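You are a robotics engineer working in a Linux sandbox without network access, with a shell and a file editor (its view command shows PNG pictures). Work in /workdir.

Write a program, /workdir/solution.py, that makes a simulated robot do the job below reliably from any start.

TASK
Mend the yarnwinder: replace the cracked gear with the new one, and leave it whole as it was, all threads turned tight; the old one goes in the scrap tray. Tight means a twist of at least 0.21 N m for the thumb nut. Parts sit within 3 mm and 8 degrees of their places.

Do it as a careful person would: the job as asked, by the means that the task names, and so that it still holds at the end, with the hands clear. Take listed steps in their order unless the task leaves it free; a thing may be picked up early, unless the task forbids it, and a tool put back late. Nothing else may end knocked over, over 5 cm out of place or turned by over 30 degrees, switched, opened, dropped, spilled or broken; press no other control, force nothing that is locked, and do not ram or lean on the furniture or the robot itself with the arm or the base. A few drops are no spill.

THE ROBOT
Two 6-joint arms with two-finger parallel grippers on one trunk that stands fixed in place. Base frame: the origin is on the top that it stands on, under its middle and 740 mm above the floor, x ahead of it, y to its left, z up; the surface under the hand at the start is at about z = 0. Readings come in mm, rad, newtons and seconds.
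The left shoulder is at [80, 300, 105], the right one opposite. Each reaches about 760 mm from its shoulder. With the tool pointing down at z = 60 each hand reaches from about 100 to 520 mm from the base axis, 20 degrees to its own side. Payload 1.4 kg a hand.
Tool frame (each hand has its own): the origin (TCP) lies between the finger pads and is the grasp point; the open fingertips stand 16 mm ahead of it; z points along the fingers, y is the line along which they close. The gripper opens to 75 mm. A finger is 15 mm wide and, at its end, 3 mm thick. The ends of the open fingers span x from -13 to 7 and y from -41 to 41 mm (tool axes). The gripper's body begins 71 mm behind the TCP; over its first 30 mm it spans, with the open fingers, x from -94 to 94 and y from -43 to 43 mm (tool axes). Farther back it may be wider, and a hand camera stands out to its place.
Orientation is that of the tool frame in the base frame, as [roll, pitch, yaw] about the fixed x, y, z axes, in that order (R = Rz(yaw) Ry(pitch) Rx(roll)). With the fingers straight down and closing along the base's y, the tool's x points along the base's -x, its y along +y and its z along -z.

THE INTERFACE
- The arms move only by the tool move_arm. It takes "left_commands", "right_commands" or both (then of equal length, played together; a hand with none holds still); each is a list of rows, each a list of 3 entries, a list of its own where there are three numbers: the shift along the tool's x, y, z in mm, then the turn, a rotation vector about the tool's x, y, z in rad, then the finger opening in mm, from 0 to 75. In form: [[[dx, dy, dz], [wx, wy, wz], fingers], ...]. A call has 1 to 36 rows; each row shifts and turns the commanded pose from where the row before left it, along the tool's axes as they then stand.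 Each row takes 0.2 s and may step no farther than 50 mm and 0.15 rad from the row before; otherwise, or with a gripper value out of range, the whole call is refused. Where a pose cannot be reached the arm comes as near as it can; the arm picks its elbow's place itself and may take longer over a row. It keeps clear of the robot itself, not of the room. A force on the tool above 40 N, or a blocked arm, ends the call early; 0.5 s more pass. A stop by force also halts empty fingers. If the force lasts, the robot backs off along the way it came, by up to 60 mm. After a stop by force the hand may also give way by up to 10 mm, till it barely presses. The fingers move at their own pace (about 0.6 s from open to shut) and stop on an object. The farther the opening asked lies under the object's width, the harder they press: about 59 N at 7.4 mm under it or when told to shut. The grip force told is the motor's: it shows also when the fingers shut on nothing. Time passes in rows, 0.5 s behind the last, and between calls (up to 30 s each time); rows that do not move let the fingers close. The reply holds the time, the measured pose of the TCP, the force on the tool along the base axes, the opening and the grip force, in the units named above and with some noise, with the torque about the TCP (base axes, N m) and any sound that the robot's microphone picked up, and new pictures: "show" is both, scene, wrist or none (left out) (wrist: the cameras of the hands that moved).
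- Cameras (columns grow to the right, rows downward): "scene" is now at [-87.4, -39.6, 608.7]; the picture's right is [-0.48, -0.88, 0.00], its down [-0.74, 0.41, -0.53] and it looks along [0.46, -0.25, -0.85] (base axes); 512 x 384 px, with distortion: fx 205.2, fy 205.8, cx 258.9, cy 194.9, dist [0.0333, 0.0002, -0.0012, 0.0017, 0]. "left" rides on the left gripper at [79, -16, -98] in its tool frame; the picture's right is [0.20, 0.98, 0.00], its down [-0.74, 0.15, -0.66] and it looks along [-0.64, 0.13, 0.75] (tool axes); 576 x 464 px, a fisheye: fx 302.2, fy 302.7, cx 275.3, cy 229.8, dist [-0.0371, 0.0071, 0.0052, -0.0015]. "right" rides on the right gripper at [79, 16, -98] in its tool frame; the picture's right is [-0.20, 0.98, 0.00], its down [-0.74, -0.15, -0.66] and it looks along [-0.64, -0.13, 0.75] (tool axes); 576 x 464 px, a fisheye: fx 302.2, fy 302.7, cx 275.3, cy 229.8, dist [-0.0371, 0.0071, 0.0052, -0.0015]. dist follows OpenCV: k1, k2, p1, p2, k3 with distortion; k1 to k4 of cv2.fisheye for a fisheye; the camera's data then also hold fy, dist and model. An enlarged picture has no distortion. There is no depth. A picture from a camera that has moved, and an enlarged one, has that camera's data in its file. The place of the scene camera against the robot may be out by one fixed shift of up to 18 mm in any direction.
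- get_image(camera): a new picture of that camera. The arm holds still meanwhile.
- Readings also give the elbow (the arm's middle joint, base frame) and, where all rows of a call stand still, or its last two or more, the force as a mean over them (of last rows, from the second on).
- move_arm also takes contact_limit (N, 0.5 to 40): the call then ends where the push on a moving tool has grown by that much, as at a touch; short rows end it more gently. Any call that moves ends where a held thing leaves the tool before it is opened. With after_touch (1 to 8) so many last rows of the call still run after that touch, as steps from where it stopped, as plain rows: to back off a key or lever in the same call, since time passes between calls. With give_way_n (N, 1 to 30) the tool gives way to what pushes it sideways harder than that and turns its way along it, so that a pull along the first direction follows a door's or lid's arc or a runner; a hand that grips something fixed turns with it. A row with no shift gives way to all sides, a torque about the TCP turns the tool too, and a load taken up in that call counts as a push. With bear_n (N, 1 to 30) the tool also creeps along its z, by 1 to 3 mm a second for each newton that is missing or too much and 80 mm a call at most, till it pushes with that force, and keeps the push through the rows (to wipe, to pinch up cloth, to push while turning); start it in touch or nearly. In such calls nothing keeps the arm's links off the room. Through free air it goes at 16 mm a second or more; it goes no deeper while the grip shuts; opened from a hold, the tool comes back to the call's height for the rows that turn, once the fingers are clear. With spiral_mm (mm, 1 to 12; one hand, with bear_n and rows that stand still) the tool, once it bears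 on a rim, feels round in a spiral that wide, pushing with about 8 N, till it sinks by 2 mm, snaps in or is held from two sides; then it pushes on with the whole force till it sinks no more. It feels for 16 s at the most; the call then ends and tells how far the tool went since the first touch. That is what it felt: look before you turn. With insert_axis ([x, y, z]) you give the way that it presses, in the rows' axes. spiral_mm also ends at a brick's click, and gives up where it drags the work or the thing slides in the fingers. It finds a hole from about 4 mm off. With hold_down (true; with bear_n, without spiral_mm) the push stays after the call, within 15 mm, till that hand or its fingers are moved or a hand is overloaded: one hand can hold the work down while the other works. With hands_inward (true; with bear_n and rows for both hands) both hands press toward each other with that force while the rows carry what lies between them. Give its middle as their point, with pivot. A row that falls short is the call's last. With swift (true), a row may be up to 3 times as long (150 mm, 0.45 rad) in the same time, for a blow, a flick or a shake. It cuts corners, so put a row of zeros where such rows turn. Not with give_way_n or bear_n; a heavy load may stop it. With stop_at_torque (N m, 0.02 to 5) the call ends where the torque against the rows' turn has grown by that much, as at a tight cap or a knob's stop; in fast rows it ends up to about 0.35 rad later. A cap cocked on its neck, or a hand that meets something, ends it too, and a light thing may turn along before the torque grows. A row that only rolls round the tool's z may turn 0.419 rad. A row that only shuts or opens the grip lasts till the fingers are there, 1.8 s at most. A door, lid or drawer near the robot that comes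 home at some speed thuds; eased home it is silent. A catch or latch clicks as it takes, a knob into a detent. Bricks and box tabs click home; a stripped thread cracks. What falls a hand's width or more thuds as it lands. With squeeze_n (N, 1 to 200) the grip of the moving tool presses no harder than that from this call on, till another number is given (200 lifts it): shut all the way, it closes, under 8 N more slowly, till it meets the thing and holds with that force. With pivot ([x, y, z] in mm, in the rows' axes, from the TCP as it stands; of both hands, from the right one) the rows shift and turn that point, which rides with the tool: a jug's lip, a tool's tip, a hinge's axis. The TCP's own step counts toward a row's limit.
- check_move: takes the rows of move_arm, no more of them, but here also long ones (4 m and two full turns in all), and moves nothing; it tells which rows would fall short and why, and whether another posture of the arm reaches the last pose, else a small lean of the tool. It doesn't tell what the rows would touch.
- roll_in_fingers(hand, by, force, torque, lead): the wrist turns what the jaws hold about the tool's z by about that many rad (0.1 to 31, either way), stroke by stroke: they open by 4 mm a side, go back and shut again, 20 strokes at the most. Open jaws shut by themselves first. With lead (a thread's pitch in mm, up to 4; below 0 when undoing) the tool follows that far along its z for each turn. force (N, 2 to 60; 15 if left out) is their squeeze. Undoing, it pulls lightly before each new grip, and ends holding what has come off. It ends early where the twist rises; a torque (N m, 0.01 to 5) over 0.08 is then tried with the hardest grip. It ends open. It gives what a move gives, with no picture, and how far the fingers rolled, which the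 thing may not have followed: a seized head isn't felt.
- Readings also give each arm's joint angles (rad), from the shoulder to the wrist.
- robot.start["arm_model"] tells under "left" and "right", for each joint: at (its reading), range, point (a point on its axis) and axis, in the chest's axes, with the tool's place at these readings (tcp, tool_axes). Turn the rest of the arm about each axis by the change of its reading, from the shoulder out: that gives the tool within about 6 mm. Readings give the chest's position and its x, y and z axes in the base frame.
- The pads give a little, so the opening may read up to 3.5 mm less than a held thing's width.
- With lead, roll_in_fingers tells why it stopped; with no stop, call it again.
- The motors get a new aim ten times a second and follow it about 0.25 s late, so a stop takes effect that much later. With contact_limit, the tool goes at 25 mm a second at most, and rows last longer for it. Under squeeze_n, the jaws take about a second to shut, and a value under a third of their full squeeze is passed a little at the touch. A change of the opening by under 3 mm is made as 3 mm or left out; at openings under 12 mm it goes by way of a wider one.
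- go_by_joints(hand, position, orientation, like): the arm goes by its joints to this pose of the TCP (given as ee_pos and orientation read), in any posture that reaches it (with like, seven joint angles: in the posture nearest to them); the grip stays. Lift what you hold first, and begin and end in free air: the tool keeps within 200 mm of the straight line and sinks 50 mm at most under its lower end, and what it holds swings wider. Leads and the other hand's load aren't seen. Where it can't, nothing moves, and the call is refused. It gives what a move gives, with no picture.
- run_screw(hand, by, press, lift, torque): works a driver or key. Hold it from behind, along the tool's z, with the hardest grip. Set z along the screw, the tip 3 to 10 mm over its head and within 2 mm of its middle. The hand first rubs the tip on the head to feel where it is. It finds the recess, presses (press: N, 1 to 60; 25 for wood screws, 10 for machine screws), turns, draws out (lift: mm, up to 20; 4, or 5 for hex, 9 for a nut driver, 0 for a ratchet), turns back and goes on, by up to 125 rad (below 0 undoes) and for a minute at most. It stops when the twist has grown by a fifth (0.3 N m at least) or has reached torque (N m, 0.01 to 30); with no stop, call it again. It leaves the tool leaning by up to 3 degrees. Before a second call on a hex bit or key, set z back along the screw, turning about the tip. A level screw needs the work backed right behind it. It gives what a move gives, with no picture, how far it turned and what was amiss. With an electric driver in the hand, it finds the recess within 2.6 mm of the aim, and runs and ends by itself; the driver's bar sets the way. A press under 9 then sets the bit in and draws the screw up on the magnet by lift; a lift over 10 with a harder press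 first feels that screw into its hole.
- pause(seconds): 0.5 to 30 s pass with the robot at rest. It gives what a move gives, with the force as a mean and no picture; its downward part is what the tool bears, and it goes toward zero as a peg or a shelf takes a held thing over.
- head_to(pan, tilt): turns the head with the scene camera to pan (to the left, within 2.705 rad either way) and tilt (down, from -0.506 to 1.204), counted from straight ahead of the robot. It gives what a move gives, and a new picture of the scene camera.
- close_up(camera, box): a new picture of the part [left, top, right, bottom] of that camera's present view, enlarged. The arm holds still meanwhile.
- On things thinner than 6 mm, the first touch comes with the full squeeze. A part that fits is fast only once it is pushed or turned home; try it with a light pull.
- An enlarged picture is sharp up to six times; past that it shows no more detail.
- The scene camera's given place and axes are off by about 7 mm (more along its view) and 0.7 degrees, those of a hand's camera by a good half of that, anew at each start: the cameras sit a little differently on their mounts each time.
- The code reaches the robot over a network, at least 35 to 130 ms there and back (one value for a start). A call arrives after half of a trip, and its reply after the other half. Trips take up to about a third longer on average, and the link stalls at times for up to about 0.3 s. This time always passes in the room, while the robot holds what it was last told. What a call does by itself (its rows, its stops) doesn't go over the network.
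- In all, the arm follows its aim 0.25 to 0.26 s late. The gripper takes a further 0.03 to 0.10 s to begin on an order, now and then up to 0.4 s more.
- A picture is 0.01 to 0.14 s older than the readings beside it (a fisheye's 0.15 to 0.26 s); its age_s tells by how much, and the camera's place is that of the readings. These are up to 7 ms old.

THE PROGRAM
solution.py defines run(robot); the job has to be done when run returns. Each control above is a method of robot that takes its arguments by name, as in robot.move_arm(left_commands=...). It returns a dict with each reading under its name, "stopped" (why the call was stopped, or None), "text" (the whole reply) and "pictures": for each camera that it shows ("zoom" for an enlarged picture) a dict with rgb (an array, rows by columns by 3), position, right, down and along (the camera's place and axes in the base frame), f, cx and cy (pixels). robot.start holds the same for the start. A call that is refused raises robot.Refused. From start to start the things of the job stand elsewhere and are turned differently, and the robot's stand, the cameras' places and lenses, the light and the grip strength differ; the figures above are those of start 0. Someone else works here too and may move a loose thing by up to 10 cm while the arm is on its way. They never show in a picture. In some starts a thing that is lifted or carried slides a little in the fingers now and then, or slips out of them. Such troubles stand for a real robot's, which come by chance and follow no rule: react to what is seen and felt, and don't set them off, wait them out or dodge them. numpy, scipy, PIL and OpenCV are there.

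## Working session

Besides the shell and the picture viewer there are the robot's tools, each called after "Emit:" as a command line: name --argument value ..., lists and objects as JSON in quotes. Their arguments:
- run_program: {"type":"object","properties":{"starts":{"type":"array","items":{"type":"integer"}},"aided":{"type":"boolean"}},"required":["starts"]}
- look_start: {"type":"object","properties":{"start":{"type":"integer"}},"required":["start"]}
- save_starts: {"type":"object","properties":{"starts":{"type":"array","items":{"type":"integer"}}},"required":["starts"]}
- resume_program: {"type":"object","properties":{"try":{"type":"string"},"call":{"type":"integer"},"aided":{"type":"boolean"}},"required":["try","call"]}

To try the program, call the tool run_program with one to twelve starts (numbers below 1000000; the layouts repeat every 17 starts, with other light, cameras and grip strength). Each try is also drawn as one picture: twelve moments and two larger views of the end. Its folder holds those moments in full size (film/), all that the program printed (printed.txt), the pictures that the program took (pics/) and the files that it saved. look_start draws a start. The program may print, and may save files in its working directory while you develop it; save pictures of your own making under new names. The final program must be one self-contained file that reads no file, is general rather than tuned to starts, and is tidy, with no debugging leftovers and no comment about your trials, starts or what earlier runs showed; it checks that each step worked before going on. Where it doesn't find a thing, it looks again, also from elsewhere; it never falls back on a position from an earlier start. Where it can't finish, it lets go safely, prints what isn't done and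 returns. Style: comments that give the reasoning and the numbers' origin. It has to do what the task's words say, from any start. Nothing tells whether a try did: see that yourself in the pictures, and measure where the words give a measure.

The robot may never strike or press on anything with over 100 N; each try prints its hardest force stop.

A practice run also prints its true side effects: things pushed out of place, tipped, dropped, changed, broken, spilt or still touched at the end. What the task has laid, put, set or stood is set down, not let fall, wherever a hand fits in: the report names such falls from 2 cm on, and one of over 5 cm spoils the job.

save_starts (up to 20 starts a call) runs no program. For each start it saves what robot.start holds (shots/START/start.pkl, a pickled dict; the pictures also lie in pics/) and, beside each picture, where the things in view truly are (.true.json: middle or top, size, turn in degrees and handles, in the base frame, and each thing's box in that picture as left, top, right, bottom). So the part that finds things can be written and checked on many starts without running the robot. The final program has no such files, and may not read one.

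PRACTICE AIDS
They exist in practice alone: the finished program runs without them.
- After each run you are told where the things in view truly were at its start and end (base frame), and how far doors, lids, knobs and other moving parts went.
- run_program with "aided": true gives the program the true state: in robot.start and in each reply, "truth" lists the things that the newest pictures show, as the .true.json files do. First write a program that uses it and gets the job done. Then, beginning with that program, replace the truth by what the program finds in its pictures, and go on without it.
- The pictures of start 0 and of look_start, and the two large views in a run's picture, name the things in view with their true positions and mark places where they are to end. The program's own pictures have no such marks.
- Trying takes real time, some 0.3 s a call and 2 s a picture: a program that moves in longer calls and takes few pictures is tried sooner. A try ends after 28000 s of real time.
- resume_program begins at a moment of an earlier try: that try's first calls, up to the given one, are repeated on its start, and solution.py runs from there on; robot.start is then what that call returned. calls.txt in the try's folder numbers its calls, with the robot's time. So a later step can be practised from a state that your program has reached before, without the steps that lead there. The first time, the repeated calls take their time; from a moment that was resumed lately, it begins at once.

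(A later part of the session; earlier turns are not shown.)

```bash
                                 relative(self.things(*group), self.base.pose))
            if quality > 0.6:
                self.head_error = inv(picture.read) @ self.base.pose @ inv(W) @ eye.camera
            self.head_read = picture.read
        return Eye(self.robot, "scene", picture, picture.read @ self.head_error, self.steadfast())

    def hand_eye(self, arm):
        picture = arm.picture()
        self.sight(arm, [picture])
        camera = arm.tool @ arm.mount
        own = arm.hand_shapes() + self.view(arm, [arm.held] if arm.held else [])
        return Eye(self.robot, arm.side, picture, camera, self.steadfast() + [(shape, camera @ T) for shape, T in own])

    def spot_thing(self, eye, thing, reach=np.inf):
        """Looks for a thing on the free table, within reach of where it was."""
        points = TABLE[np.linalg.norm((TABLE - thing.pose[:3, 3])[:, :2], axis=1) < reach]
        points = points[clearance(standing(points), np.array([2 * UP]), self.things(thing)) > 6]
        yaws = {TRAY: range(0, 180, 15), BAR: range(0, 360, 6), CRANK: range(0, 360, 15)}.get(thing.shape, [0])
        T = eye.find(thing.shape, [(np.eye(4), np.array(yaws) * DEG)], points[::3 if thing.shape in (TRAY, BAR) else 1],
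                     [(t.shape, t.pose) for t in self.loose() if t is not thing])
        if T is not None:
            thing.pose = T
        return T is not None

    def review(self, eye):
        """Whether a loose thing has been moved; that may be by up to 100 mm. What is hidden is taken to have stayed."""
        moved = False
        for thing in self.loose():
            before = thing.pose
            if eye.colour_match([(thing.shape, np.eye(4))], before[None])[0] < 0.3 and self.spot_thing(eye, thing, 125):
                if np.linalg.norm((thing.pose - before)[:2, 3]) > 15:
                    moved = True
                else:
                    thing.pose = before
        return moved

    def find_winder(self):
        self.lay_out(np.eye(4))
        group = [self.base] + self.seated(BAR, NUT, CONE, CAP, CRANK)
        for turn in [None] + HEAD_TURNS:
            if turn:
                self.robot.head_to(pan=turn[0], tilt=turn[1])
            picture = snap(self.robot, "scene")
            eye = Eye(self.robot, "scene", picture, picture.read, [])
            W = eye.find_winder(relative(group, np.eye(4)), relative(self.things(*group), np.eye(4)))
            if W is not None:
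                self.lay_out(level(W))
                self.head_read, self.head_error = picture.read, inv(picture.read) @ level(W) @ inv(W) @ picture.read
                return
        raise Trouble("the yarnwinder is nowhere to be seen")

    def find_leaflet(self):
        T = self.head_eye().find_leaflet()
        if T is not None:
            self.fixed.append(Thing("leaflet", LEAFLET, T))
        return T is not None


def relative(things, T):
    """Things as (shape, pose in the frame T); the robot's stand is left out, as the head's camera sits on it."""
    return [(t.shape, inv(T) @ t.pose) for t in things if t.shape is not STAND]
E
python3 - <<'E'
g=open('/workdir/src/a_geom.py').read()
g=g.replace('''    def at(self, pixels, image=None):''','''    def box_round(self, P, margin, least, most):
        """A square in the picture round these points, from least to most pixels out from its middle."""
        px = np.clip(self.project(P), 0, self.size)
        half = np.clip(np.ptp(px, axis=0).max() / 2 + margin, least, most)
        middle = np.clip((px.min(0) + px.max(0)) / 2, half, self.size - half)
        return [*(middle - half), *(middle + half)]

    def at(self, pixels, image=None):''')
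open('/workdir/src/a_geom.py','w').write(g)
s=open('/workdir/src/f_find.py').read()
a=s.index('    def pictures(self, points)');b=s.index('    def fit(self')
s=s[:a]+s[b:]
s=s.replace('''        pictures = self.pictures(np.vstack([carry(U, shape.corners) for shape, U in group]))
        fit = Fit(pictures, self.in_view(group), self.known''','''        corners = np.vstack([carry(U, shape.corners) for shape, U in self.in_view(group)])
        pictures = [self.picture, snap(self.robot, self.name, self.picture.box_round(corners, 15, 45, 180))]
        fit = Fit(pictures, self.in_view(group), self.known''')
open('/workdir/src/f_find.py','w').write(s)
E
cat > src/h_move.py <<'E'


# ---------------------------------------------------------------- carrying parts

class Mover(Bench):
    """Plans grasps and places, and carries parts from one place to another."""

    def rate(self, arm, part, tools, rise, things):
        """How good each tool pose is for taking or leaving the part and rising from there; below 0 is no use."""
        rating = np.full(len(tools), -1.0)
        swing = np.abs(wrap(np.arctan2(-tools[:, 0, 1], tools[:, 1, 1]) - arm.bearing(tools[0, :3, 3])))
        i = np.flatnonzero(swing < 115 * DEG)
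        if len(i):
            error = arm.drift.error(arm.chain.solve(tools[swing.argmin()])[0][0], np.inf)
            joints = arm.chain.solve(nudged_all(np.r_[tools[i], raised(tools[i], rise)], -error))[1].reshape(2, -1).min(0)
            i, joints = i[joints > 0.04], joints[joints > 0.04]
        if len(i):
            points = hand_skin(part.wide)
            # The fingertips are placed more exactly than the rest of the hand, and may come nearer.
            room = np.minimum.reduce([clearance(tools[i], points[points[:, 2] < 0], things) - 2,
                                      clearance(tools[i], points[points[:, 2] >= 0], things) + 5, lowest(tools[i], BODY) - 5])
            lean = np.arccos(np.clip(-tools[i, 2, 2], -1, 1))
            rating[i] = np.where(room > 3, 15 + np.minimum(room, 16) + 60 * np.minimum(joints, 0.2)
                                 - 3 * swing[i] - 8 * np.abs(lean - 10 * DEG), -1)
        return rating

    def best_place(self, arm, part, grasp, places, things):
        """The rating of the best of some poses to leave the part in, and that pose."""
        rating = self.rate(arm, part, places @ grasp, part.rise(places[0]), things)
        return rating.max(), places[rating.argmax()]

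    def best_grasp(self, arm, part, start, places, things):
        """The rating of the best grasp for bringing the part from start into one of some poses, and that grasp."""
        grasps = part.grasps()
        first = self.rate(arm, part, start @ grasps, part.rise(start), things)
        best, tried = (-1.0, None), []
        for k in np.argsort(-first):
            if first[k] <= max(0, best[0] + 0.5):
                break
            # Where the part may end turned any way, only the lean tells the grasps apart.
            if len(places) == 1 or round(grasps[k][2, 2], 3) not in tried:
                value = min(first[k], self.best_place(arm, part, grasps[k], places, things)[0])
                tried.append(round(grasps[k][2, 2], 3))
                best = max(best, (value, grasps[k]), key=lambda pair: pair[0])
        return best

    def best_arm(self, part, start, places):
        """The arm and the grasp for such a move, or None; the arm that is at work already is preferred."""
        plans = [(*self.best_grasp(arm, part, start, places, self.things(part)), arm) for arm in self.arms]
        plans = [(value - 2 * arm.parked, arm, grasp) for value, grasp, arm in plans if value > 0]
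        return max(plans, key=lambda plan: plan[0])[1:] if plans else None

    def spots(self, arm, part, things):
        """Free places on the table that the arm may reach, the handiest first, with their cost."""
        grid = np.array([(x, y, 0) for x in range(80, 440, 12) for y in range(-600, 601, 12)], float)
        reach = np.linalg.norm((grid - arm.chain.point[0])[:, :2], axis=1)
        turns = [0] if part.round else np.arange(-90, 91, 22.5) * DEG
        places = standing(grid[(reach > 160) & (reach < 480)], turns + yaw_of(part.seat))
        room = clearance(places, part.shape.footprint, things)
        # Behind the winder, things are hard to see and to reach.
        behind = np.maximum(0, carry(inv(self.base.pose), places[:, :3, 3])[:, 0])
        cost = (np.linalg.norm((places - part.seat)[:, :2, 3], axis=1) + behind - 4 * room
                + 40 * np.repeat(np.abs(turns), len(places) // len(turns))) / 40
        chosen = []
        for k in np.argsort(cost):
            if room[k] > 18 and all(Arm.length(places[k], T) > 28 for T in chosen):
                chosen.append(places[k])
                yield cost[k], part.alike(places[k])

    def taken(self, part, *but):
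        """All that stands about, and the parts that have a place kept for them as if they stood there."""
        return self.things(part, *but) + [Thing(p.name, p.shape, p.spot) for p in self.parts.values()
                                          if p is not part and p.spot is not None and p.seated]

    def plan_aside(self, part, onward=None, gone=()):
        """The arm, the grasp and the place on the table for a part; from there a hand can take it onward."""
        best, things = (-np.inf,), self.taken(part, *gone)
        for arm in self.arms:
            most = self.best_grasp(arm, part, part.pose, part.pose[None], things)[0]
            for count, (cost, places) in enumerate(self.spots(arm, part, things) if most > 0 else ()):
                cost += 2 * arm.parked
                if most - cost < best[0] + 4 or count > 60:
                    break
                value, grasp = self.best_grasp(arm, part, part.pose, places, things)
                if value > 0 and value - cost > best[0] and (onward is None or self.best_arm(part, places[0], onward)):
                    best = value - cost, arm, grasp, places
        if len(best) == 1:
            raise Trouble("no hand can take the %s to a free place" % part.name)
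        return best[1:]

    # ------------------------------------------------------------ moving through the air

    def travel(self, arm, goal, parking=False):
        """The arms only keep clear of each other by stopping, so the other one is parked first."""
        other = self.arms[1 - self.arms.index(arm)]
        if not other.parked and not parking:
            self.park(other)
        points = hand_skin(arm.held.width if arm.held else arm.opening)
        if arm.held:
            points = np.vstack([points, carry(arm.hold, arm.held.shape.skin)])
        way = route(arm, goal, self.things(), points, bool(arm.held))
        arm.parked = parking
        self.steer(arm, way)

    def steer(self, arm, poses, pace=30.0, **options):
        arrived = arm.go(poses, pace, **options)
        self.check_hold(arm)
        if not arrived:
            arm.parked = False
            raise Trouble("the %s arm did not get there: %s" % (arm.side, arm.reply["stopped"] or "out of reach"))

    def park(self, arm):
        out = 50 * DEG * np.sign(arm.chain.point[0][1])
        point = arm.chain.point[0] * (1, 1, 0) + (220 * np.cos(out), 220 * np.sin(out), 140)
        self.travel(arm, hand_pose(point, out, 10 * DEG), parking=True)

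    def watch(self, arm, point, side=0.0):
        """Brings the hand's camera where it sees a point clear of the fingers, from so far round to one side."""
        choices = [(d, turn, lean) for d in (280, 340, 420) for turn in np.arange(-60, 61, 20) * DEG for lean in LEANS]
        # The fingers fill the picture from its middle down; the point is put 14 degrees above that.
        tools = np.array([hand_pose((0, 0, 0), arm.bearing(point) + side + turn, lean) for _, turn, lean in choices])
        for T, (distance, _, _) in zip(tools, choices):
            T[:3, 3] += point - carry(T @ arm.mount, distance * unit(np.array([0, -0.25, 1])))
        points = hand_skin(75)
        good = ((arm.chain.solve([arm.reading_for(T) for T in tools])[1] > 0.1) & (lowest(tools, points) > 105)
                & (clearance(tools, points, self.things()) >= AMPLE))
        if good.any():
            cost = [distance / 100 + abs(turn) + lean for distance, turn, lean in choices]
            arm.opening = arm.opening if arm.held else 75
            self.travel(arm, tools[np.where(good, cost, np.inf).argmin()])
        return good.any()

    def nearest_arm(self, point):
        return min(self.arms, key=lambda arm: np.linalg.norm(point - arm.chain.point[0]) + 60 * arm.parked)

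    def eyes(self, near):
        """Ever more laborious looks over the table, beginning near a point."""
        yield self.head_eye()
        for arm in sorted(self.arms, key=lambda arm: np.linalg.norm(near - arm.tool[:3, 3])):
            yield self.hand_eye(arm)
        for arm in self.arms:
            if not arm.parked and not arm.held:
                self.park(arm)
                yield self.head_eye()
                yield self.hand_eye(arm)
        for pan, tilt in HEAD_TURNS + HEAD_TURNS[:1]:
            self.robot.head_to(pan=pan, tilt=tilt)
            yield self.head_eye()
        points = [np.array([x, y, 0.0]) for x in (180, 420) for y in range(-550, 551, 220)]
        for point in sorted(points, key=lambda point: np.linalg.norm(point - near)):
            arm = self.nearest_arm(point)
            if not any(a.held for a in self.arms) and self.watch(arm, point):
                yield self.hand_eye(arm)

    def hunt(self, thing):
        if not any(self.spot_thing(eye, thing) for eye in self.eyes(thing.pose[:3, 3])):
            raise Trouble("the %s is nowhere to be seen" % thing.name)

    def check_table(self, arm):
        """Before the hand goes down to the table: someone may have moved a thing while it was on its way."""
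        if self.review(self.head_eye()) or self.review(self.hand_eye(arm)):
            raise Trouble("something has been moved")

    # ------------------------------------------------------------ taking and leaving

    def reach_for(self, arm, part, grasp):
        """Brings the open fingers round the part, going by what the hand's camera shows."""
        arm.opening = 75
        before = part.pose
        self.travel(arm, raised(before @ grasp, max(part.rise(before), part.height - part.low + 8)))
        turn = 0 if part.round else 3
        doubt = spread(0.5, (0.3, 0.3, turn)) if part.seated else spread((5, 5, 2), (0.7, 0.7, turn))
        if not self.look(arm, part, doubt) and not part.seated:
            raise Lost(part, "is not where it was")

        def goal():
            # Finding a gear's teeth elsewhere is no reason to turn the hand.
            return part.pose @ upright(yaw=part.round * yaw_of(inv(part.pose) @ before)) @ grasp

        arm.opening = part.wide
        self.steer(arm, [raised(goal(), 14)], 15)
        if not self.look(arm, part, doubt / 4, close=True) and not part.seated:
            raise Lost(part, "is not where it was")
        self.steer(arm, [goal()], 8)
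        arm.settle(goal(), 1.0, 3)

    def close_on(self, arm, part):
        arm.grip(0, squeeze_n=part.squeeze)
        arm.held, arm.hold = part, inv(arm.tool) @ part.pose
        # The fingers centre it.
        arm.hold[1, 3] -= carry(arm.hold, (0, 0, part.low))[1]
        self.check_hold(arm)

    def lift(self, arm):
        part = arm.held
        part.seated = False
        arm.shift([0, 0, part.rise(arm.tool @ arm.hold) + 2], 6)
        self.look_at_held(arm)

    def pick(self, arm, part, grasp):
        self.reach_for(arm, part, grasp)
        self.close_on(arm, part)
        self.lift(arm)

    def fetch(self, part, places):
        """Gives the arm that then holds the part and can bring it into one of these poses. Where no arm reaches
        both ends, the part changes hands by way of the table."""
        plan = self.best_arm(part, part.pose, places)
        if not plan:
            arm, grasp, halfway = self.plan_aside(part, onward=places)
            self.pick(arm, part, grasp)
            self.set_down(arm, halfway)
            plan = self.best_arm(part, part.pose, places)
        if not plan:
            raise Trouble("no hand can bring the %s to its place" % part.name)
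        self.pick(plan[0], part, plan[1])
        return plan[0]

    def bring(self, arm, places, height):
        """Carries the held part to a height over the best of some poses, and gives that pose."""
        value, place = self.best_place(arm, arm.held, inv(arm.hold), places, self.things())
        if value < 0:
            raise Trouble("the %s cannot be brought to its place as it is held" % arm.held.name)
        self.travel(arm, raised(place @ inv(arm.hold), height))
        return place

    def put_down(self, arm, place):
        """Lowers the held part till it touches, and sees that it stands."""
        part = arm.held
        self.look_at_held(arm, close=False)
        self.steer(arm, [raised(place @ inv(arm.hold), 7)], 10)
        arm.shift([0, 0, -18], 2, rest=0, contact_limit=5)
        self.check_hold(arm)
        self.let_go(arm)
        part.pose = level(part.pose, place[2, 3])
        if not self.look(arm, part, spread((2, 2, 1.5), (0.5, 0.5, 0 if part.round else 3))):
            raise Lost(part, "did not stay where it was set")
        part.pose = level(part.pose, place[2, 3])

    def set_down(self, arm, places):
        place = self.bring(arm, places, 40)
        self.check_table(arm)
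        self.put_down(arm, place)

    def set_aside(self, arm):
        """Sets the held part on the best free place that there is a way to."""
        part, failed = arm.held, []
        for _ in range(6):
            things = self.taken(part)
            rated = [(self.best_place(arm, part, inv(arm.hold), places, things)[0], cost, places)
                     for _, (cost, places) in zip(range(40), self.spots(arm, part, things))
                     if all(Arm.length(places[0], T) > 1 for T in failed)]
            rated = [(value - cost, places) for value, cost, places in rated if value > 0]
            if not rated:
                break
            places = max(rated, key=lambda pair: pair[0])[1]
            try:
                return self.set_down(arm, places)
            except Trouble:
                if not arm.held:
                    raise
                failed.append(places[0])
        raise Trouble("there is no place to set the %s down" % part.name)

    def let_go(self, arm):
        part, arm.held = arm.held, None
        part.pose = arm.tool @ arm.hold
        arm.grip(part.wide)
        arm.go([raised(arm.tool, min(40, part.height - part.low + 15))], 10)
        arm.opening = 75
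E
cat > src/i_mend.py <<'E'


# ---------------------------------------------------------------- the repair

PITCH = 1.25  # of the studs' thread
THREAD = 7.5  # how far a nut rises before it is free
# With this lean the wrist is right over the fingertips, so turning about them leaves the big joints still.
NUT_LEAN = 12 * DEG
# The wrist's friction adds about 0.1 N m to the reading, so this is twice the 0.21 N m that counts as tight.
TIGHT = 0.53


class Mender(Mover):
    """Takes the winder apart and puts it together again."""

    def survey(self):
        self.find_winder()
        leaflet = self.find_leaflet()
        for arm in self.arms[::-1]:
            self.park(arm)
        for pan, tilt in HEAD_TURNS:
            if not leaflet and not (leaflet := self.find_leaflet()):
                self.robot.head_to(pan=pan, tilt=tilt)
        middle = carry(self.base.pose, 40 * UP)
        for arm in self.arms[::-1]:
            calibrated = self.calibrate(arm)
            for side in (0, 0.4, -0.4):
                if self.watch(arm, middle, side) and (calibrated := calibrated or self.calibrate(arm)) and self.look(arm):
                    break
            else:
                raise Trouble("the %s camera does not show the winder" % arm.side)
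        old = self.parts["cracked gear"]
        new = Part("new gear", NEW_GEAR, old.seat, old.width, old.low, old.entry)
        new.seated, tray = False, Thing("scrap tray", TRAY, self.base.pose)
        self.hunt(new)
        self.parts[new.name] = new
        self.hunt(tray)
        self.tray = tray
        # The bar needs the largest place, so that is kept free from the start.
        bar = self.parts["bridge bar"]
        bar.spot = self.plan_aside(bar, gone=self.seated(CONE, CAP, CRANK, NUT))[2][0]

    def take_off(self, part):
        if part.shape is NUT and part.over_seat(part.pose):
            arm = self.unscrew(part)
            self.lift(arm)
            return self.set_aside(arm)
        arm, grasp, places = self.plan_aside(part)
        self.pick(arm, part, grasp)
        self.set_down(arm, places)

    def scrap(self, part):
        arm = self.fetch(part, part.alike(raised(self.tray.pose, 4)))
        place = self.bring(arm, part.alike(raised(self.tray.pose, 4)), 40)
        if not self.look(arm, self.tray, spread((8, 8, 3), (1, 1, 4))):
            raise Lost(self.tray, "is not where it was")
        self.tray.pose = level(self.tray.pose)
        self.put_down(arm, level(place, 4) @ pose(inv(place)[:3, :3] @ (self.tray.pose - place)[:3, 3] * (1, 1, 0)))

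    def put_on(self, part):
        arm = self.fetch(part, part.alike(part.seat))
        rests = THREAD if part.shape is NUT else 0.0
        self.aim(arm, part)
        self.lower(arm, part, rests)
        if part.shape is CRANK:
            self.turn_home(arm, part)
        self.let_go(arm)
        if not self.look(arm, part, spread((1, 1, 3), (1, 1, 0 if part.round else 2)), close=True) or not self.sits(part, rests):
            raise Lost(part, "does not sit on its seat")
        part.pose = level(part.pose, part.seat[2, 3] + rests)
        if part.shape is NUT:
            self.screw_on(part)
        part.seated = True

    @staticmethod
    def sits(part, rests=0.0):
        """The task allows 3 mm and 8 degrees; the cameras are good to about 1 mm and 1 degree."""
        off = inv(raised(part.seat, rests)) @ part.pose
        return np.hypot(*off[:2, 3]) < 2.5 and abs(off[2, 3]) < 2.2 and tilt_of(off) < 5 * DEG

    # ------------------------------------------------------------ fitting parts

    def aim(self, arm, part):
        """Brings the held part right over its axle or studs."""
        height = part.entry - part.seat[2, 3]
        over = raised(self.bring(arm, part.alike(part.seat), height + 10), height)
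        for height in (6, 3):
            planned = arm.tool @ arm.hold
            self.look_at_held(arm)
            over = over @ upright(yaw=part.round * yaw_of(inv(planned) @ part.pose))
            arm.settle(raised(over, height) @ inv(arm.hold))

    @staticmethod
    def about_axis(arm, shift, twist):
        """The command that shifts the held part and turns it about its own upright axis."""
        axis = (arm.read @ arm.hold)[:3, 3]
        return upright(*(axis + shift), twist) @ pose(-axis) @ arm.command

    def wiggle(self, arm, radius, twist):
        """Commands that circle twice round the present one and twist the held part to and fro."""
        angles = np.arange(1, 17) * FULL_TURN / 8
        sizes = np.minimum(1, np.minimum(angles, angles[-1] - angles) / 2)
        return [self.about_axis(arm, size * radius * np.array([np.cos(a), np.sin(a), 0]), size * twist * np.sin(a / 2))
                for a, size in zip(angles, sizes)]

    def lower(self, arm, part, rests):
        """Lowers the held part till it is down to `rests` above its seat. Where it stands on a rim, on teeth or on
        a hexagon, it is wiggled, and if that does not help, eased off and turned on a little."""

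        def left():
            self.check_hold(arm)
            return (arm.tool @ arm.hold - part.seat)[2, 3] - rests

        # No rim is less than 8 mm above a seat. The cap's press fit takes its last 5 mm.
        near = 6 if part.shape is CAP else 3
        twists = [0] * 5 if part.shape is BAR else [15, 15, -45, -15, 52, 15, -30, -15, -15]
        for attempt, twist in enumerate(twists):
            before = np.inf
            while near < left() < before - 2:
                before = left()
                arm.shift([0, 0, -before - 3], 4, rest=0, contact_limit=5)
                if left() > near:
                    arm.bear(4, self.wiggle(arm, 2 + attempt / 4, (1 if part.shape is BAR else 12) * DEG))
            if left() <= near:
                # A push fit goes home under 25 N at the most.
                return arm.bear(27, rest=12) if part.shape is CAP else arm.bear(5, rest=4)
            arm.shift([0, 0, 4], rest=0)
            arm.glide([self.about_axis(arm, 0, twist * DEG)], rest=0)
        raise Trouble("the %s does not go down to its seat" % part.name)

    def turn_home(self, arm, crank):
        """Turns the held crank, and the gears with it, till it points as it did."""
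        for _ in range(3):
            self.look_at_held(arm)
            off = yaw_of(inv(crank.pose) @ crank.seat)
            if abs(off) < 2 * DEG:
                return
            arm.glide([self.about_axis(arm, 0, off * share) for share in (0.5, 1)], rest=1)

    # ------------------------------------------------------------ the nuts

    def plan_strokes(self, nut):
        """The arm that can swing its hand farthest round the nut, and the ends of that swing."""
        best = (0,)
        for arm in self.arms:
            yaws = arm.bearing(nut.seat[:3, 3]) + np.arange(-105, 106, 5) * DEG
            tools = np.array([self.at_nut(nut, yaw, 0) for yaw in yaws])
            rating = self.rate(arm, nut, tools, nut.rise(nut.seat), self.things(nut))
            for run in np.split(np.arange(len(yaws)), np.flatnonzero(rating < 22)):
                run = run[rating[run] >= 22]
                if len(run) > 8 and rating[run].sum() * (1 - 0.1 * arm.parked) > best[0]:
                    best = rating[run].sum() * (1 - 0.1 * arm.parked), arm, yaws[run[0]], yaws[run[-1]]
        if len(best) == 1:
            raise Trouble("no hand can turn the %s" % nut.name)
        return best[1:]

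    @staticmethod
    def at_nut(nut, yaw, height):
        return upright(*nut.seat[:2, 3], nut.seat[2, 3] + height) @ nut.grasp(yaw, NUT_LEAN)

    def swing(self, arm, nut, start, end, height, lead=0.0, pace=0.3):
        """Commands that turn the hand round the stud from one yaw to another, following the thread."""
        return [arm.reading_for(self.at_nut(nut, yaw, np.clip(height + lead * (yaw - start) / FULL_TURN, 0, THREAD)))
                for yaw in start + (end - start) * eased(abs(end - start) / pace)]

    def straddle(self, arm, nut, first, last, height):
        """Learns the hand's true place over the whole swing, then lowers the open fingers round the nut."""
        arm.opening = nut.wide
        self.travel(arm, self.at_nut(nut, last, 26))
        self.look(arm)
        for a, b in ((last, (first + last) / 2), ((first + last) / 2, first)):
            self.steer(arm, [self.at_nut(nut, yaw, 26) for yaw in np.linspace(a, b, 3)[1:]])
            self.look(arm)
        self.steer(arm, [self.at_nut(nut, first, height + 12)], 8)
        self.look(arm)
        self.steer(arm, [self.at_nut(nut, first, height)], 6)

    @staticmethod
    def stroke(arm, commands, **options):
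        if not arm.send(commands, rest=1, swift=True, **options):
            raise Trouble("the %s arm was stopped at a nut: %s" % (arm.side, arm.reply["stopped"]))

    def nut_height(self, arm, nut, height):
        """Measures how far the nut stands over its seat, where that is thought to be `height`."""
        nut.pose = raised(nut.seat, height)
        if not self.look(arm, nut, spread((0.5, 0.5, 2), (0.5, 0.5, 0)), close=True):
            raise Lost(nut, "is not on its stud")
        return (nut.pose - nut.seat)[2, 3]

    def unscrew(self, nut):
        """Undoes a nut, and ends holding it on top of its thread."""
        arm, first, last = self.plan_strokes(nut)
        risen = np.clip((nut.pose - nut.seat)[2, 3], 0, THREAD)
        self.straddle(arm, nut, first, last, risen)
        nut.seated = False
        while risen < 2 * THREAD:
            # 7 mm under its width, the fingers squeeze their hardest.
            self.stroke(arm, [nut.width - 7] + self.swing(arm, nut, first, last, risen, PITCH), squeeze_n=200)
            risen += PITCH * (last - first) / FULL_TURN
            nut.pose = raised(nut.seat, min(risen, THREAD))
            if risen > THREAD:
                # A nut that is still on its thread holds the soft arm back.
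                hold, before = inv(arm.tool) @ nut.pose, arm.tool[2, 3]
                arm.shift([0, 0, 7], 4)
                if arm.tool[2, 3] - before > 4:
                    arm.held, arm.hold = nut, hold
                    return arm
                arm.shift([0, 0, -7], 4, rest=0)
            self.stroke(arm, [nut.wide] + self.swing(arm, nut, last, first, risen))
        raise Trouble("the %s does not come off" % nut.name)

    def screw_on(self, nut):
        """Runs a nut down that stands on its stud, and tightens it."""
        arm, last, first = self.plan_strokes(nut)
        height, step = (nut.pose - nut.seat)[2, 3], PITCH * (first - last) / FULL_TURN
        self.straddle(arm, nut, first, last, height)
        for count in range(int(3 * THREAD / step)):
            if height - step > 1.2:
                # The hand leads the nut by 1.5 mm, which presses it into the thread with about 4 N.
                self.stroke(arm, [nut.width - 7] + self.swing(arm, nut, first, last, height - 1.5, PITCH), squeeze_n=200)
            else:
                arm.grip(nut.width - 7, squeeze_n=200)
                if not arm.send(self.swing(arm, nut, first, last, height - 1, PITCH, 0.11), stop_at_torque=0.22) and self.tighten(arm):
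                    break
            height = max(0, height - step)
            self.stroke(arm, [nut.wide] + self.swing(arm, nut, hand_yaw(arm.tool), first, height))
            if count % 4 == 3:
                height = np.clip(self.nut_height(arm, nut, height), 0, THREAD)
        else:
            raise Trouble("the %s does not get tight" % nut.name)
        arm.grip(nut.wide)
        self.steer(arm, [self.at_nut(nut, hand_yaw(arm.tool), 26)], 10)
        if self.nut_height(arm, nut, 0) > 1.5:
            raise Trouble("the %s has jammed on its thread" % nut.name)
        nut.pose = nut.seat

    @staticmethod
    def tighten(arm):
        """Twists on in small steps till the torque at rest shows tight; the wrist gives 1 degree for 0.12 N m."""
        for twist in [5] + [2] * 12:
            arm.shift([0, 0, 0, 0, 0, -twist * DEG], rest=3)
            if arm.moment[2] > TIGHT:
                return True
        return False

    # ------------------------------------------------------------ the whole job

    def recover(self, trouble):
        """Gets back to empty hands in free air, with the place of everything known."""
        for arm in self.arms:
            try:
                if arm.held:
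                    self.lift(arm)
                    self.set_aside(arm)
            except Lost as lost:
                trouble = lost
            if not arm.parked:
                arm.grip(min(75, max(arm.opening, arm.width + 12)))
                arm.go([raised(arm.tool, np.clip(135 - arm.tool[2, 3], 5, 60))], 10)
        if isinstance(trouble, Lost):
            self.find_again(trouble.thing)

    def find_again(self, thing):
        """A part that left the fingers over the winder may have stayed on its axle."""
        if isinstance(thing, Part):
            thing.seated, was = False, thing.pose
            arm = self.nearest_arm(thing.seat[:3, 3])
            if thing.over_seat(was) and self.watch(arm, thing.seat[:3, 3]):
                for height in (0, 10, 25):
                    thing.pose = upright(*thing.seat[:2, 3], thing.seat[2, 3] + height, yaw_of(was))
                    if self.look(arm, thing, spread((1, 1, 4), (2, 2, 0 if thing.round else 15)), close=True):
                        return
            thing.pose = level(was)
        self.hunt(thing)

    def persist(self, step, part):
        for attempt in range(5):
            try:
                self.review(self.head_eye())
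                return step(part)
            except Trouble as trouble:
                print("Trying again, as %s." % trouble)
                self.recover(trouble)
        raise Trouble("the %s could not be dealt with in five tries" % part.name)

    def steps(self):
        """The leaflet's steps backward as far as the big gear, then forward again."""
        *others, old, new = self.parts.values()
        return ([("take off the " + p.name, self.take_off, p) for p in others] + [("scrap the cracked gear", self.scrap, old)]
                + [("put on the " + p.name, self.put_on, p) for p in [new] + others[::-1]])


def hand_yaw(T):
    return np.arctan2(-T[0, 1], T[1, 1])
E
cat > work/dev.py <<'E'

# ================= development harness
import pickle,sys,time,os,json,traceback
np.set_printoptions(precision=2,suppress=True,linewidth=200)
import builtins
_LOG=open('log.txt','w') if os.getcwd()!='/workdir' else open('/tmp/log.txt','w')
def log(*a,**k): builtins.print(*a,**k,file=_LOG,flush=True)
def print(*a): builtins.print('#%d'%ROBOT.calls,*a);log('PRINT',*a)
U6=np.array([1,1,1,57.3,57.3,57.3]);LASTTRUTH=[];ROBOT=None;JOB=None;KEEP=True
class Logged:
    def __init__(s,robot,calls=0):
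        s.r=robot;s.start=robot.start;s.Refused=robot.Refused;s.calls=calls;s.t=0
    def __getattr__(s,n):
        if n.startswith('__'): raise AttributeError(n)
        def f(**k):
            global LASTTRUTH
            s.calls+=1;r=getattr(s.r,n)(**k);s.t=r.get('t',s.t)
            if r.get('truth'): LASTTRUTH=r['truth']
            extra=[l for l in r['text'].split('\n') if l and not l.startswith(('left_','right_','chest','head','t:','left joints','right joints','truth','stops so far'))] if n not in('get_image','close_up') else []
            if extra: log('      [%d %s] %s'%(s.calls,n,' | '.join(extra)[:300]))
            return r
        return f
def report(arm,tag):
    log('   %-10s #%d t%.0f %s'%(tag,ROBOT.calls,ROBOT.t,arm.side[0]),arm.tool[:3,3].round(1),'yaw %.0f lean %.0f'%(hand_yaw(arm.tool)/DEG,np.arccos(-arm.tool[2,2])/DEG),'r-c',(gap(arm.read,arm.command)*U6).round(1),'F',arm.force.round(0),'Mz',arm.moment[2],'w',arm.width)
SHAPES={k:v for k,v in list(globals().items()) if isinstance(v,Shape)}
def sname(sh): return ([k for k,v in SHAPES.items() if v is sh] or ['finger'])[0]
class Saver(pickle.Pickler):
    def persistent_id(s,o):
        if isinstance(o,Logged): return 'ROBOT'
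        if isinstance(o,Shape): return sname(o)
        if isinstance(o,type) and globals().get(o.__name__) is o and o.__module__ in('<run_path>','__main__','builtins'): return o.__name__
class Loader(pickle.Unpickler):
    def persistent_load(s,n): return globals()[n]
def save(job,name):
    for a in job.arms: a.reply={k:v for k,v in a.reply.items() if k!='pictures'}
    Saver(open('ck_%s.pkl'%name,'wb')).dump((ROBOT.calls,job));log('== checkpoint',name,'call',ROBOT.calls,'t',ROBOT.t)
def load(robot,path):
    global ROBOT,JOB
    ROBOT=Logged(robot);ROBOT.calls,JOB=Loader(open(path,'rb')).load();return JOB
def begin(robot):
    global ROBOT,JOB
    ROBOT=Logged(robot);JOB=Mender(ROBOT);return JOB
def packed(p): return dict(rgb=cv2.imencode('.jpg',p.rgb.astype(np.uint8),[1,97,cv2.IMWRITE_JPEG_SAMPLING_FACTOR,cv2.IMWRITE_JPEG_SAMPLING_FACTOR_444])[1],f=p.f[0],fy=p.f[1],cx=p.centre[0],cy=p.centre[1],model=p.model,dist=p.dist,position=p.read[:3,3],right=p.read[:3,0],down=p.read[:3,1],along=p.read[:3,2])
_refine=Fit.refine;NFIT=[0]
def refine(s,*a,**k):
    _refine(s,*a,**k);NFIT[0]+=1;log('      fit%d %s q%.2f len%d'%(NFIT[0],'+'.join(sname(g[0]) for g in s.group),s.quality,s.length),(s.step*U6).round(1))
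    if KEEP and (s.quality<0.72 or KEEP==2): Saver(open('fit_%04d.pkl'%NFIT[0],'wb')).dump(dict(pics=[packed(p) for p in s.pictures],group=s.group if sname(s.group[0][0])!='finger' else [],others=[o for o in s.others if sname(o[0])!='finger'],fingers=[T for sh,T in s.group+s.others if sname(sh)=='finger'],about=s.about,doubt=s.doubt,step=s.step,call=ROBOT.calls))
    return s
Fit.refine=refine
def trace(cls,name,after):
    f=getattr(cls,name);static=isinstance(cls.__dict__[name],staticmethod)
    def g(*a,**k):
        r=f(*a,**k);after(r,*a,**k);return r
    setattr(cls,name,staticmethod(g) if static else g)
OFFSET=np.zeros(3)
def tru(part,T=None):
    T=part.pose if T is None else T
    if hasattr(JOB,'truthW'): T=JOB.truthW@inv(JOB.base.pose)@T
    out=[(np.linalg.norm(np.array(t['centre'])-T[:3,3]),t) for t in LASTTRUTH if t['name']==('thumb nut' if 'nut' in part.name else part.name)]
    if not out: return ()
    t=min(out,key=lambda x:x[0])[1];c=carry(T,(part.shape.corners.max(0)+part.shape.corners.min(0))/2)
    return 'est-true',(c-t['centre']).round(1),'yaw %.1f/%.0f tilt %.1f/%d'%(yaw_of(T)/DEG,wrap((t['yaw']+90)*DEG)/DEG,tilt_of(T)/DEG,t['tilt'])
def _fw(r,s):
    t=[t for t in s.robot.start.get('truth',[]) if t['name']=='bridge bar']
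    if t: s.truthW=upright(*t[0]['centre'][:2]);log('winder error',gap(s.base.pose,s.truthW)*U6)
trace(Bench,'find_winder',_fw)
trace(Bench,'locate',lambda r,s,arm,pics,part,*a,**k:log('      #%d %s %s'%(ROBOT.calls,part.name,'at' if r else 'NOT at'),part.pose[:3,3].round(1),*tru(part)))
trace(Bench,'spot_thing',lambda r,s,eye,part,*a,**k:log('      #%d spot %s by %s: %s'%(ROBOT.calls,part.name,eye.name,r),part.pose[:3,3].round(1),*tru(part)))
trace(Bench,'review',lambda r,*a:r and print('moved'))
def _held(arm,tag):
    report(arm,tag)
    if arm.held: log('         above seat %.1f'%(arm.tool@arm.hold-arm.held.seat)[2,3],*tru(arm.held,arm.tool@arm.hold))
trace(Arm,'bear',lambda r,s,*a,**k:_held(s,'bear'))
trace(Arm,'shift',lambda r,s,*a,**k:_held(s,'touch') if 'contact_limit' in k else report(s,'twist') if k.get('rest')==3 else None)
for _n in ('travel','reach_for','close_on','lift'): trace(Mover,_n,lambda r,s,arm,*a,_n=_n,**k:report(arm,_n))
for _n in ('straddle','aim','turn_home'): trace(Mender,_n,lambda r,s,arm,*a,_n=_n,**k:report(arm,_n))
trace(Mender,'plan_strokes',lambda r,*a:log('   strokes',r[0].side,round(r[1]/DEG),round(r[2]/DEG)))
trace(Mender,'stroke',lambda r,arm,*a,**k:report(arm,'stroke') if k else None)
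def guarded(f):
    def run(robot):
        try: f(robot)
        except Exception as e: log(traceback.format_exc());print('FAILED',repr(e)[:300])
    return run
def do_steps(job,first=0,last=99):
    for k,(text,step,part) in list(enumerate(job.steps()))[first:last]:
        log('=====',k,text);job.persist(step,part);save(job,'%02d'%(k+1))
E
cat > work/ex6.py <<'E'
KEEP=2
@guarded
def run(robot):
    job=begin(robot);job.survey();save(job,'00')
    for a in job.arms: job.park(a)
    job.head_eye();job.hand_eye(job.arms[0])
E
work/build.sh work/dev.py work/ex6.py; grep -n "turns + yaw_of" src/h_move.py; sed -i 's/turns = \[0\] if part.round else np.arange(-90, 91, 22.5) \* DEG/turns = np.zeros(1) if part.round else np.arange(-90, 91, 22.5) * DEG/' src/h_move.py;work/build.sh work/dev.py work/ex6.py; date
```

```text
58:        places = standing(grid[(reach > 160) & (reach < 480)], turns + yaw_of(part.seat))
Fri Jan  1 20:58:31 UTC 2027
```

Emit:
run_program --starts '[1,10,12,16]' --aided true

```text
start 1: the program ran to its end; ended at 35 s after 23 calls; force stops 0; side effects: none; picture: runs/017_start1/film.png
truly, at the start (base frame, mm): new gear middle [86.0, 111.0, 32.0], turned 82.0 degrees; double gear middle [270.0, -130.0, 38.0], turned -90.0 degrees; bridge bar middle [270.0, -130.0, 62.0], turned -90.0 degrees; crank middle [253.0, -78.0, 91.0], turned -90.0 degrees; yarn cone middle [270.0, -175.0, 112.0], turned -90.0 degrees; thumb nut middle [270.0, -5.0, 74.0], turned -90.0 degrees; thumb nut middle [270.0, -255.0, 74.0], turned -90.0 degrees; axle cap middle [270.0, -78.0, 93.0], turned -90.0 degrees; cracked gear middle [270.0, -78.0, 52.0], turned -90.0 degrees; scrap top [310.0, -500.0, 4.0], turned -90.0 degrees; scrap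 tray middle [310.0, -500.0, 14.0], turned -90.0 degrees; leaflet middle [474.0, -44.0, 133.0], turned -89.0 degrees
truly, at the end (base frame, mm): new gear middle [86.0, 111.0, 32.0], turned 82.0 degrees; double gear middle [270.0, -130.0, 38.0], turned -90.0 degrees; cone pinion middle [270.0, -175.0, 52.0], turned -90.0 degrees; bridge bar middle [270.0, -130.0, 62.0], turned -90.0 degrees; crank middle [253.0, -78.0, 91.0], turned -90.0 degrees; yarn cone middle [270.0, -175.0, 112.0], turned -90.0 degrees; thumb nut middle [270.0, -5.0, 74.0], turned -90.0 degrees; thumb nut middle [270.0, -255.0, 74.0], turned -90.0 degrees; axle cap middle [270.0, -78.0, 93.0], turned -90.0 degrees; cracked gear middle [270.0, -78.0, 52.0], turned -90.0 degrees; scrap top [310.0, -500.0, 4.0], turned -90.0 degrees; scrap tray middle [310.0, -500.0, 14.0], turned -90.0 degrees

start 10: the program ran to its end; ended at 46 s after 33 calls; force stops 0; side effects: none; picture: runs/017_start10/film.png
truly, at the start (base frame, mm): new gear middle [91.0, -135.0, 32.0], turned -50.0 degrees; double gear middle [220.0, -130.0, 38.0], turned -90.0 degrees; bridge bar middle [220.0, -130.0, 62.0], turned -90.0 degrees; crank middle [203.0, -78.0, 91.0], turned -90.0 degrees; yarn cone middle [220.0, -175.0, 112.0], turned -90.0 degrees; thumb nut middle [220.0, -5.0, 74.0], turned -90.0 degrees; thumb nut middle [220.0, -255.0, 74.0], turned -90.0 degrees; axle cap middle [220.0, -78.0, 93.0], turned -90.0 degrees; cracked gear middle [220.0, -78.0, 52.0], turned -90.0 degrees; scrap top [260.0, -500.0, 4.0], turned -90.0 degrees; leaflet middle [411.0, -104.0, 133.0], turned -88.0 degrees; scrap tray middle [260.0, -500.0, 14.0], turned -90.0 degrees
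truly, at the end (base frame, mm): new gear middle [91.0, -135.0, 32.0], turned -50.0 degrees; double gear middle [220.0, -130.0, 38.0], turned -90.0 degrees; bridge bar middle [220.0, -130.0, 62.0], turned -90.0 degrees; crank middle [203.0, -78.0, 91.0], turned -90.0 degrees; yarn cone middle [220.0, -175.0, 112.0], turned -90.0 degrees; thumb nut middle [220.0, -5.0, 74.0], turned -90.0 degrees; thumb nut middle [220.0, -255.0, 74.0], turned -90.0 degrees; axle cap middle [220.0, -78.0, 93.0], turned -90.0 degrees; cracked gear middle [220.0, -78.0, 52.0], turned -90.0 degrees; scrap top [260.0, -500.0, 4.0], turned -90.0 degrees; scrap tray middle [260.0, -500.0, 14.0], turned -90.0 degrees; leaflet middle [411.0, -104.0, 133.0], turned -88.0 degrees

start 12: the program ran to its end; ended at 36 s after 22 calls; force stops 0; side effects: none; picture: runs/017_start12/film.png
truly, at the start (base frame, mm): new gear middle [282.0, -3.0, 32.0], turned 10.0 degrees; double gear middle [320.0, -230.0, 38.0], turned -90.0 degrees; bridge bar middle [320.0, -230.0, 62.0], turned -90.0 degrees; crank middle [303.0, -178.0, 91.0], turned -90.0 degrees; yarn cone middle [320.0, -275.0, 112.0], turned -90.0 degrees; thumb nut middle [320.0, -105.0, 74.0], turned -90.0 degrees; thumb nut middle [320.0, -355.0, 74.0], turned -90.0 degrees; axle cap middle [320.0, -178.0, 93.0], turned -90.0 degrees; cracked gear middle [320.0, -178.0, 52.0], turned -90.0 degrees; scrap top [360.0, -600.0, 4.0], turned -90.0 degrees; leaflet middle [565.0, -285.0, 133.0], turned -91.0 degrees; scrap tray middle [360.0, -600.0, 14.0], turned -90.0 degrees
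truly, at the end (base frame, mm): new gear middle [282.0, -3.0, 32.0], turned 10.0 degrees; double gear middle [320.0, -230.0, 38.0], turned -90.0 degrees; cone pinion middle [320.0, -275.0, 52.0], turned -90.0 degrees; bridge bar middle [320.0, -230.0, 62.0], turned -90.0 degrees; crank middle [303.0, -178.0, 91.0], turned -90.0 degrees; yarn cone middle [320.0, -275.0, 112.0], turned -90.0 degrees; thumb nut middle [320.0, -105.0, 74.0], turned -90.0 degrees; thumb nut middle [320.0, -355.0, 74.0], turned -90.0 degrees; axle cap middle [320.0, -178.0, 93.0], turned -90.0 degrees; cracked gear middle [320.0, -178.0, 52.0], turned -90.0 degrees; scrap top [360.0, -600.0, 4.0], turned -90.0 degrees; scrap tray middle [360.0, -600.0, 14.0], turned -90.0 degrees; leaflet middle [565.0, -285.0, 133.0], turned -91.0 degrees

start 16: the program ran to its end; ended at 123 s after 85 calls; force stops 0; side effects: none; picture: runs/017_start16/film.png
truly, at the start (base frame, mm): new gear middle [350.0, 274.0, 32.0], turned -175.0 degrees; double gear middle [320.0, 20.0, 38.0], turned -90.0 degrees; bridge bar middle [320.0, 20.0, 62.0], turned -90.0 degrees; crank middle [303.0, 72.0, 91.0], turned -90.0 degrees; yarn cone middle [320.0, -25.0, 112.0], turned -90.0 degrees; thumb nut middle [320.0, 145.0, 74.0], turned -90.0 degrees; thumb nut middle [320.0, -105.0, 74.0], turned -90.0 degrees; axle cap middle [320.0, 72.0, 93.0], turned -90.0 degrees; cracked gear middle [320.0, 72.0, 52.0], turned -90.0 degrees; scrap top [360.0, -350.0, 4.0], turned -90.0 degrees; scrap tray middle [360.0, -350.0, 14.0], turned -90.0 degrees; leaflet middle [571.0, 135.0, 133.0], turned -72.0 degrees
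truly, at the end (base frame, mm): new gear middle [350.0, 274.0, 32.0], turned -175.0 degrees; double gear middle [320.0, 20.0, 38.0], turned -90.0 degrees; cone pinion middle [320.0, -25.0, 52.0], turned -90.0 degrees; bridge bar middle [320.0, 20.0, 62.0], turned -90.0 degrees; crank middle [303.0, 72.0, 91.0], turned -90.0 degrees; yarn cone middle [320.0, -25.0, 112.0], turned -90.0 degrees; thumb nut middle [320.0, 145.0, 74.0], turned -90.0 degrees; thumb nut middle [320.0, -105.0, 74.0], turned -90.0 degrees; axle cap middle [320.0, 72.0, 93.0], turned -90.0 degrees; cracked gear middle [320.0, 72.0, 52.0], turned -90.0 degrees; scrap top [360.0, -350.0, 4.0], turned -90.0 degrees; scrap tray middle [360.0, -350.0, 14.0], turned -90.0 degrees
```

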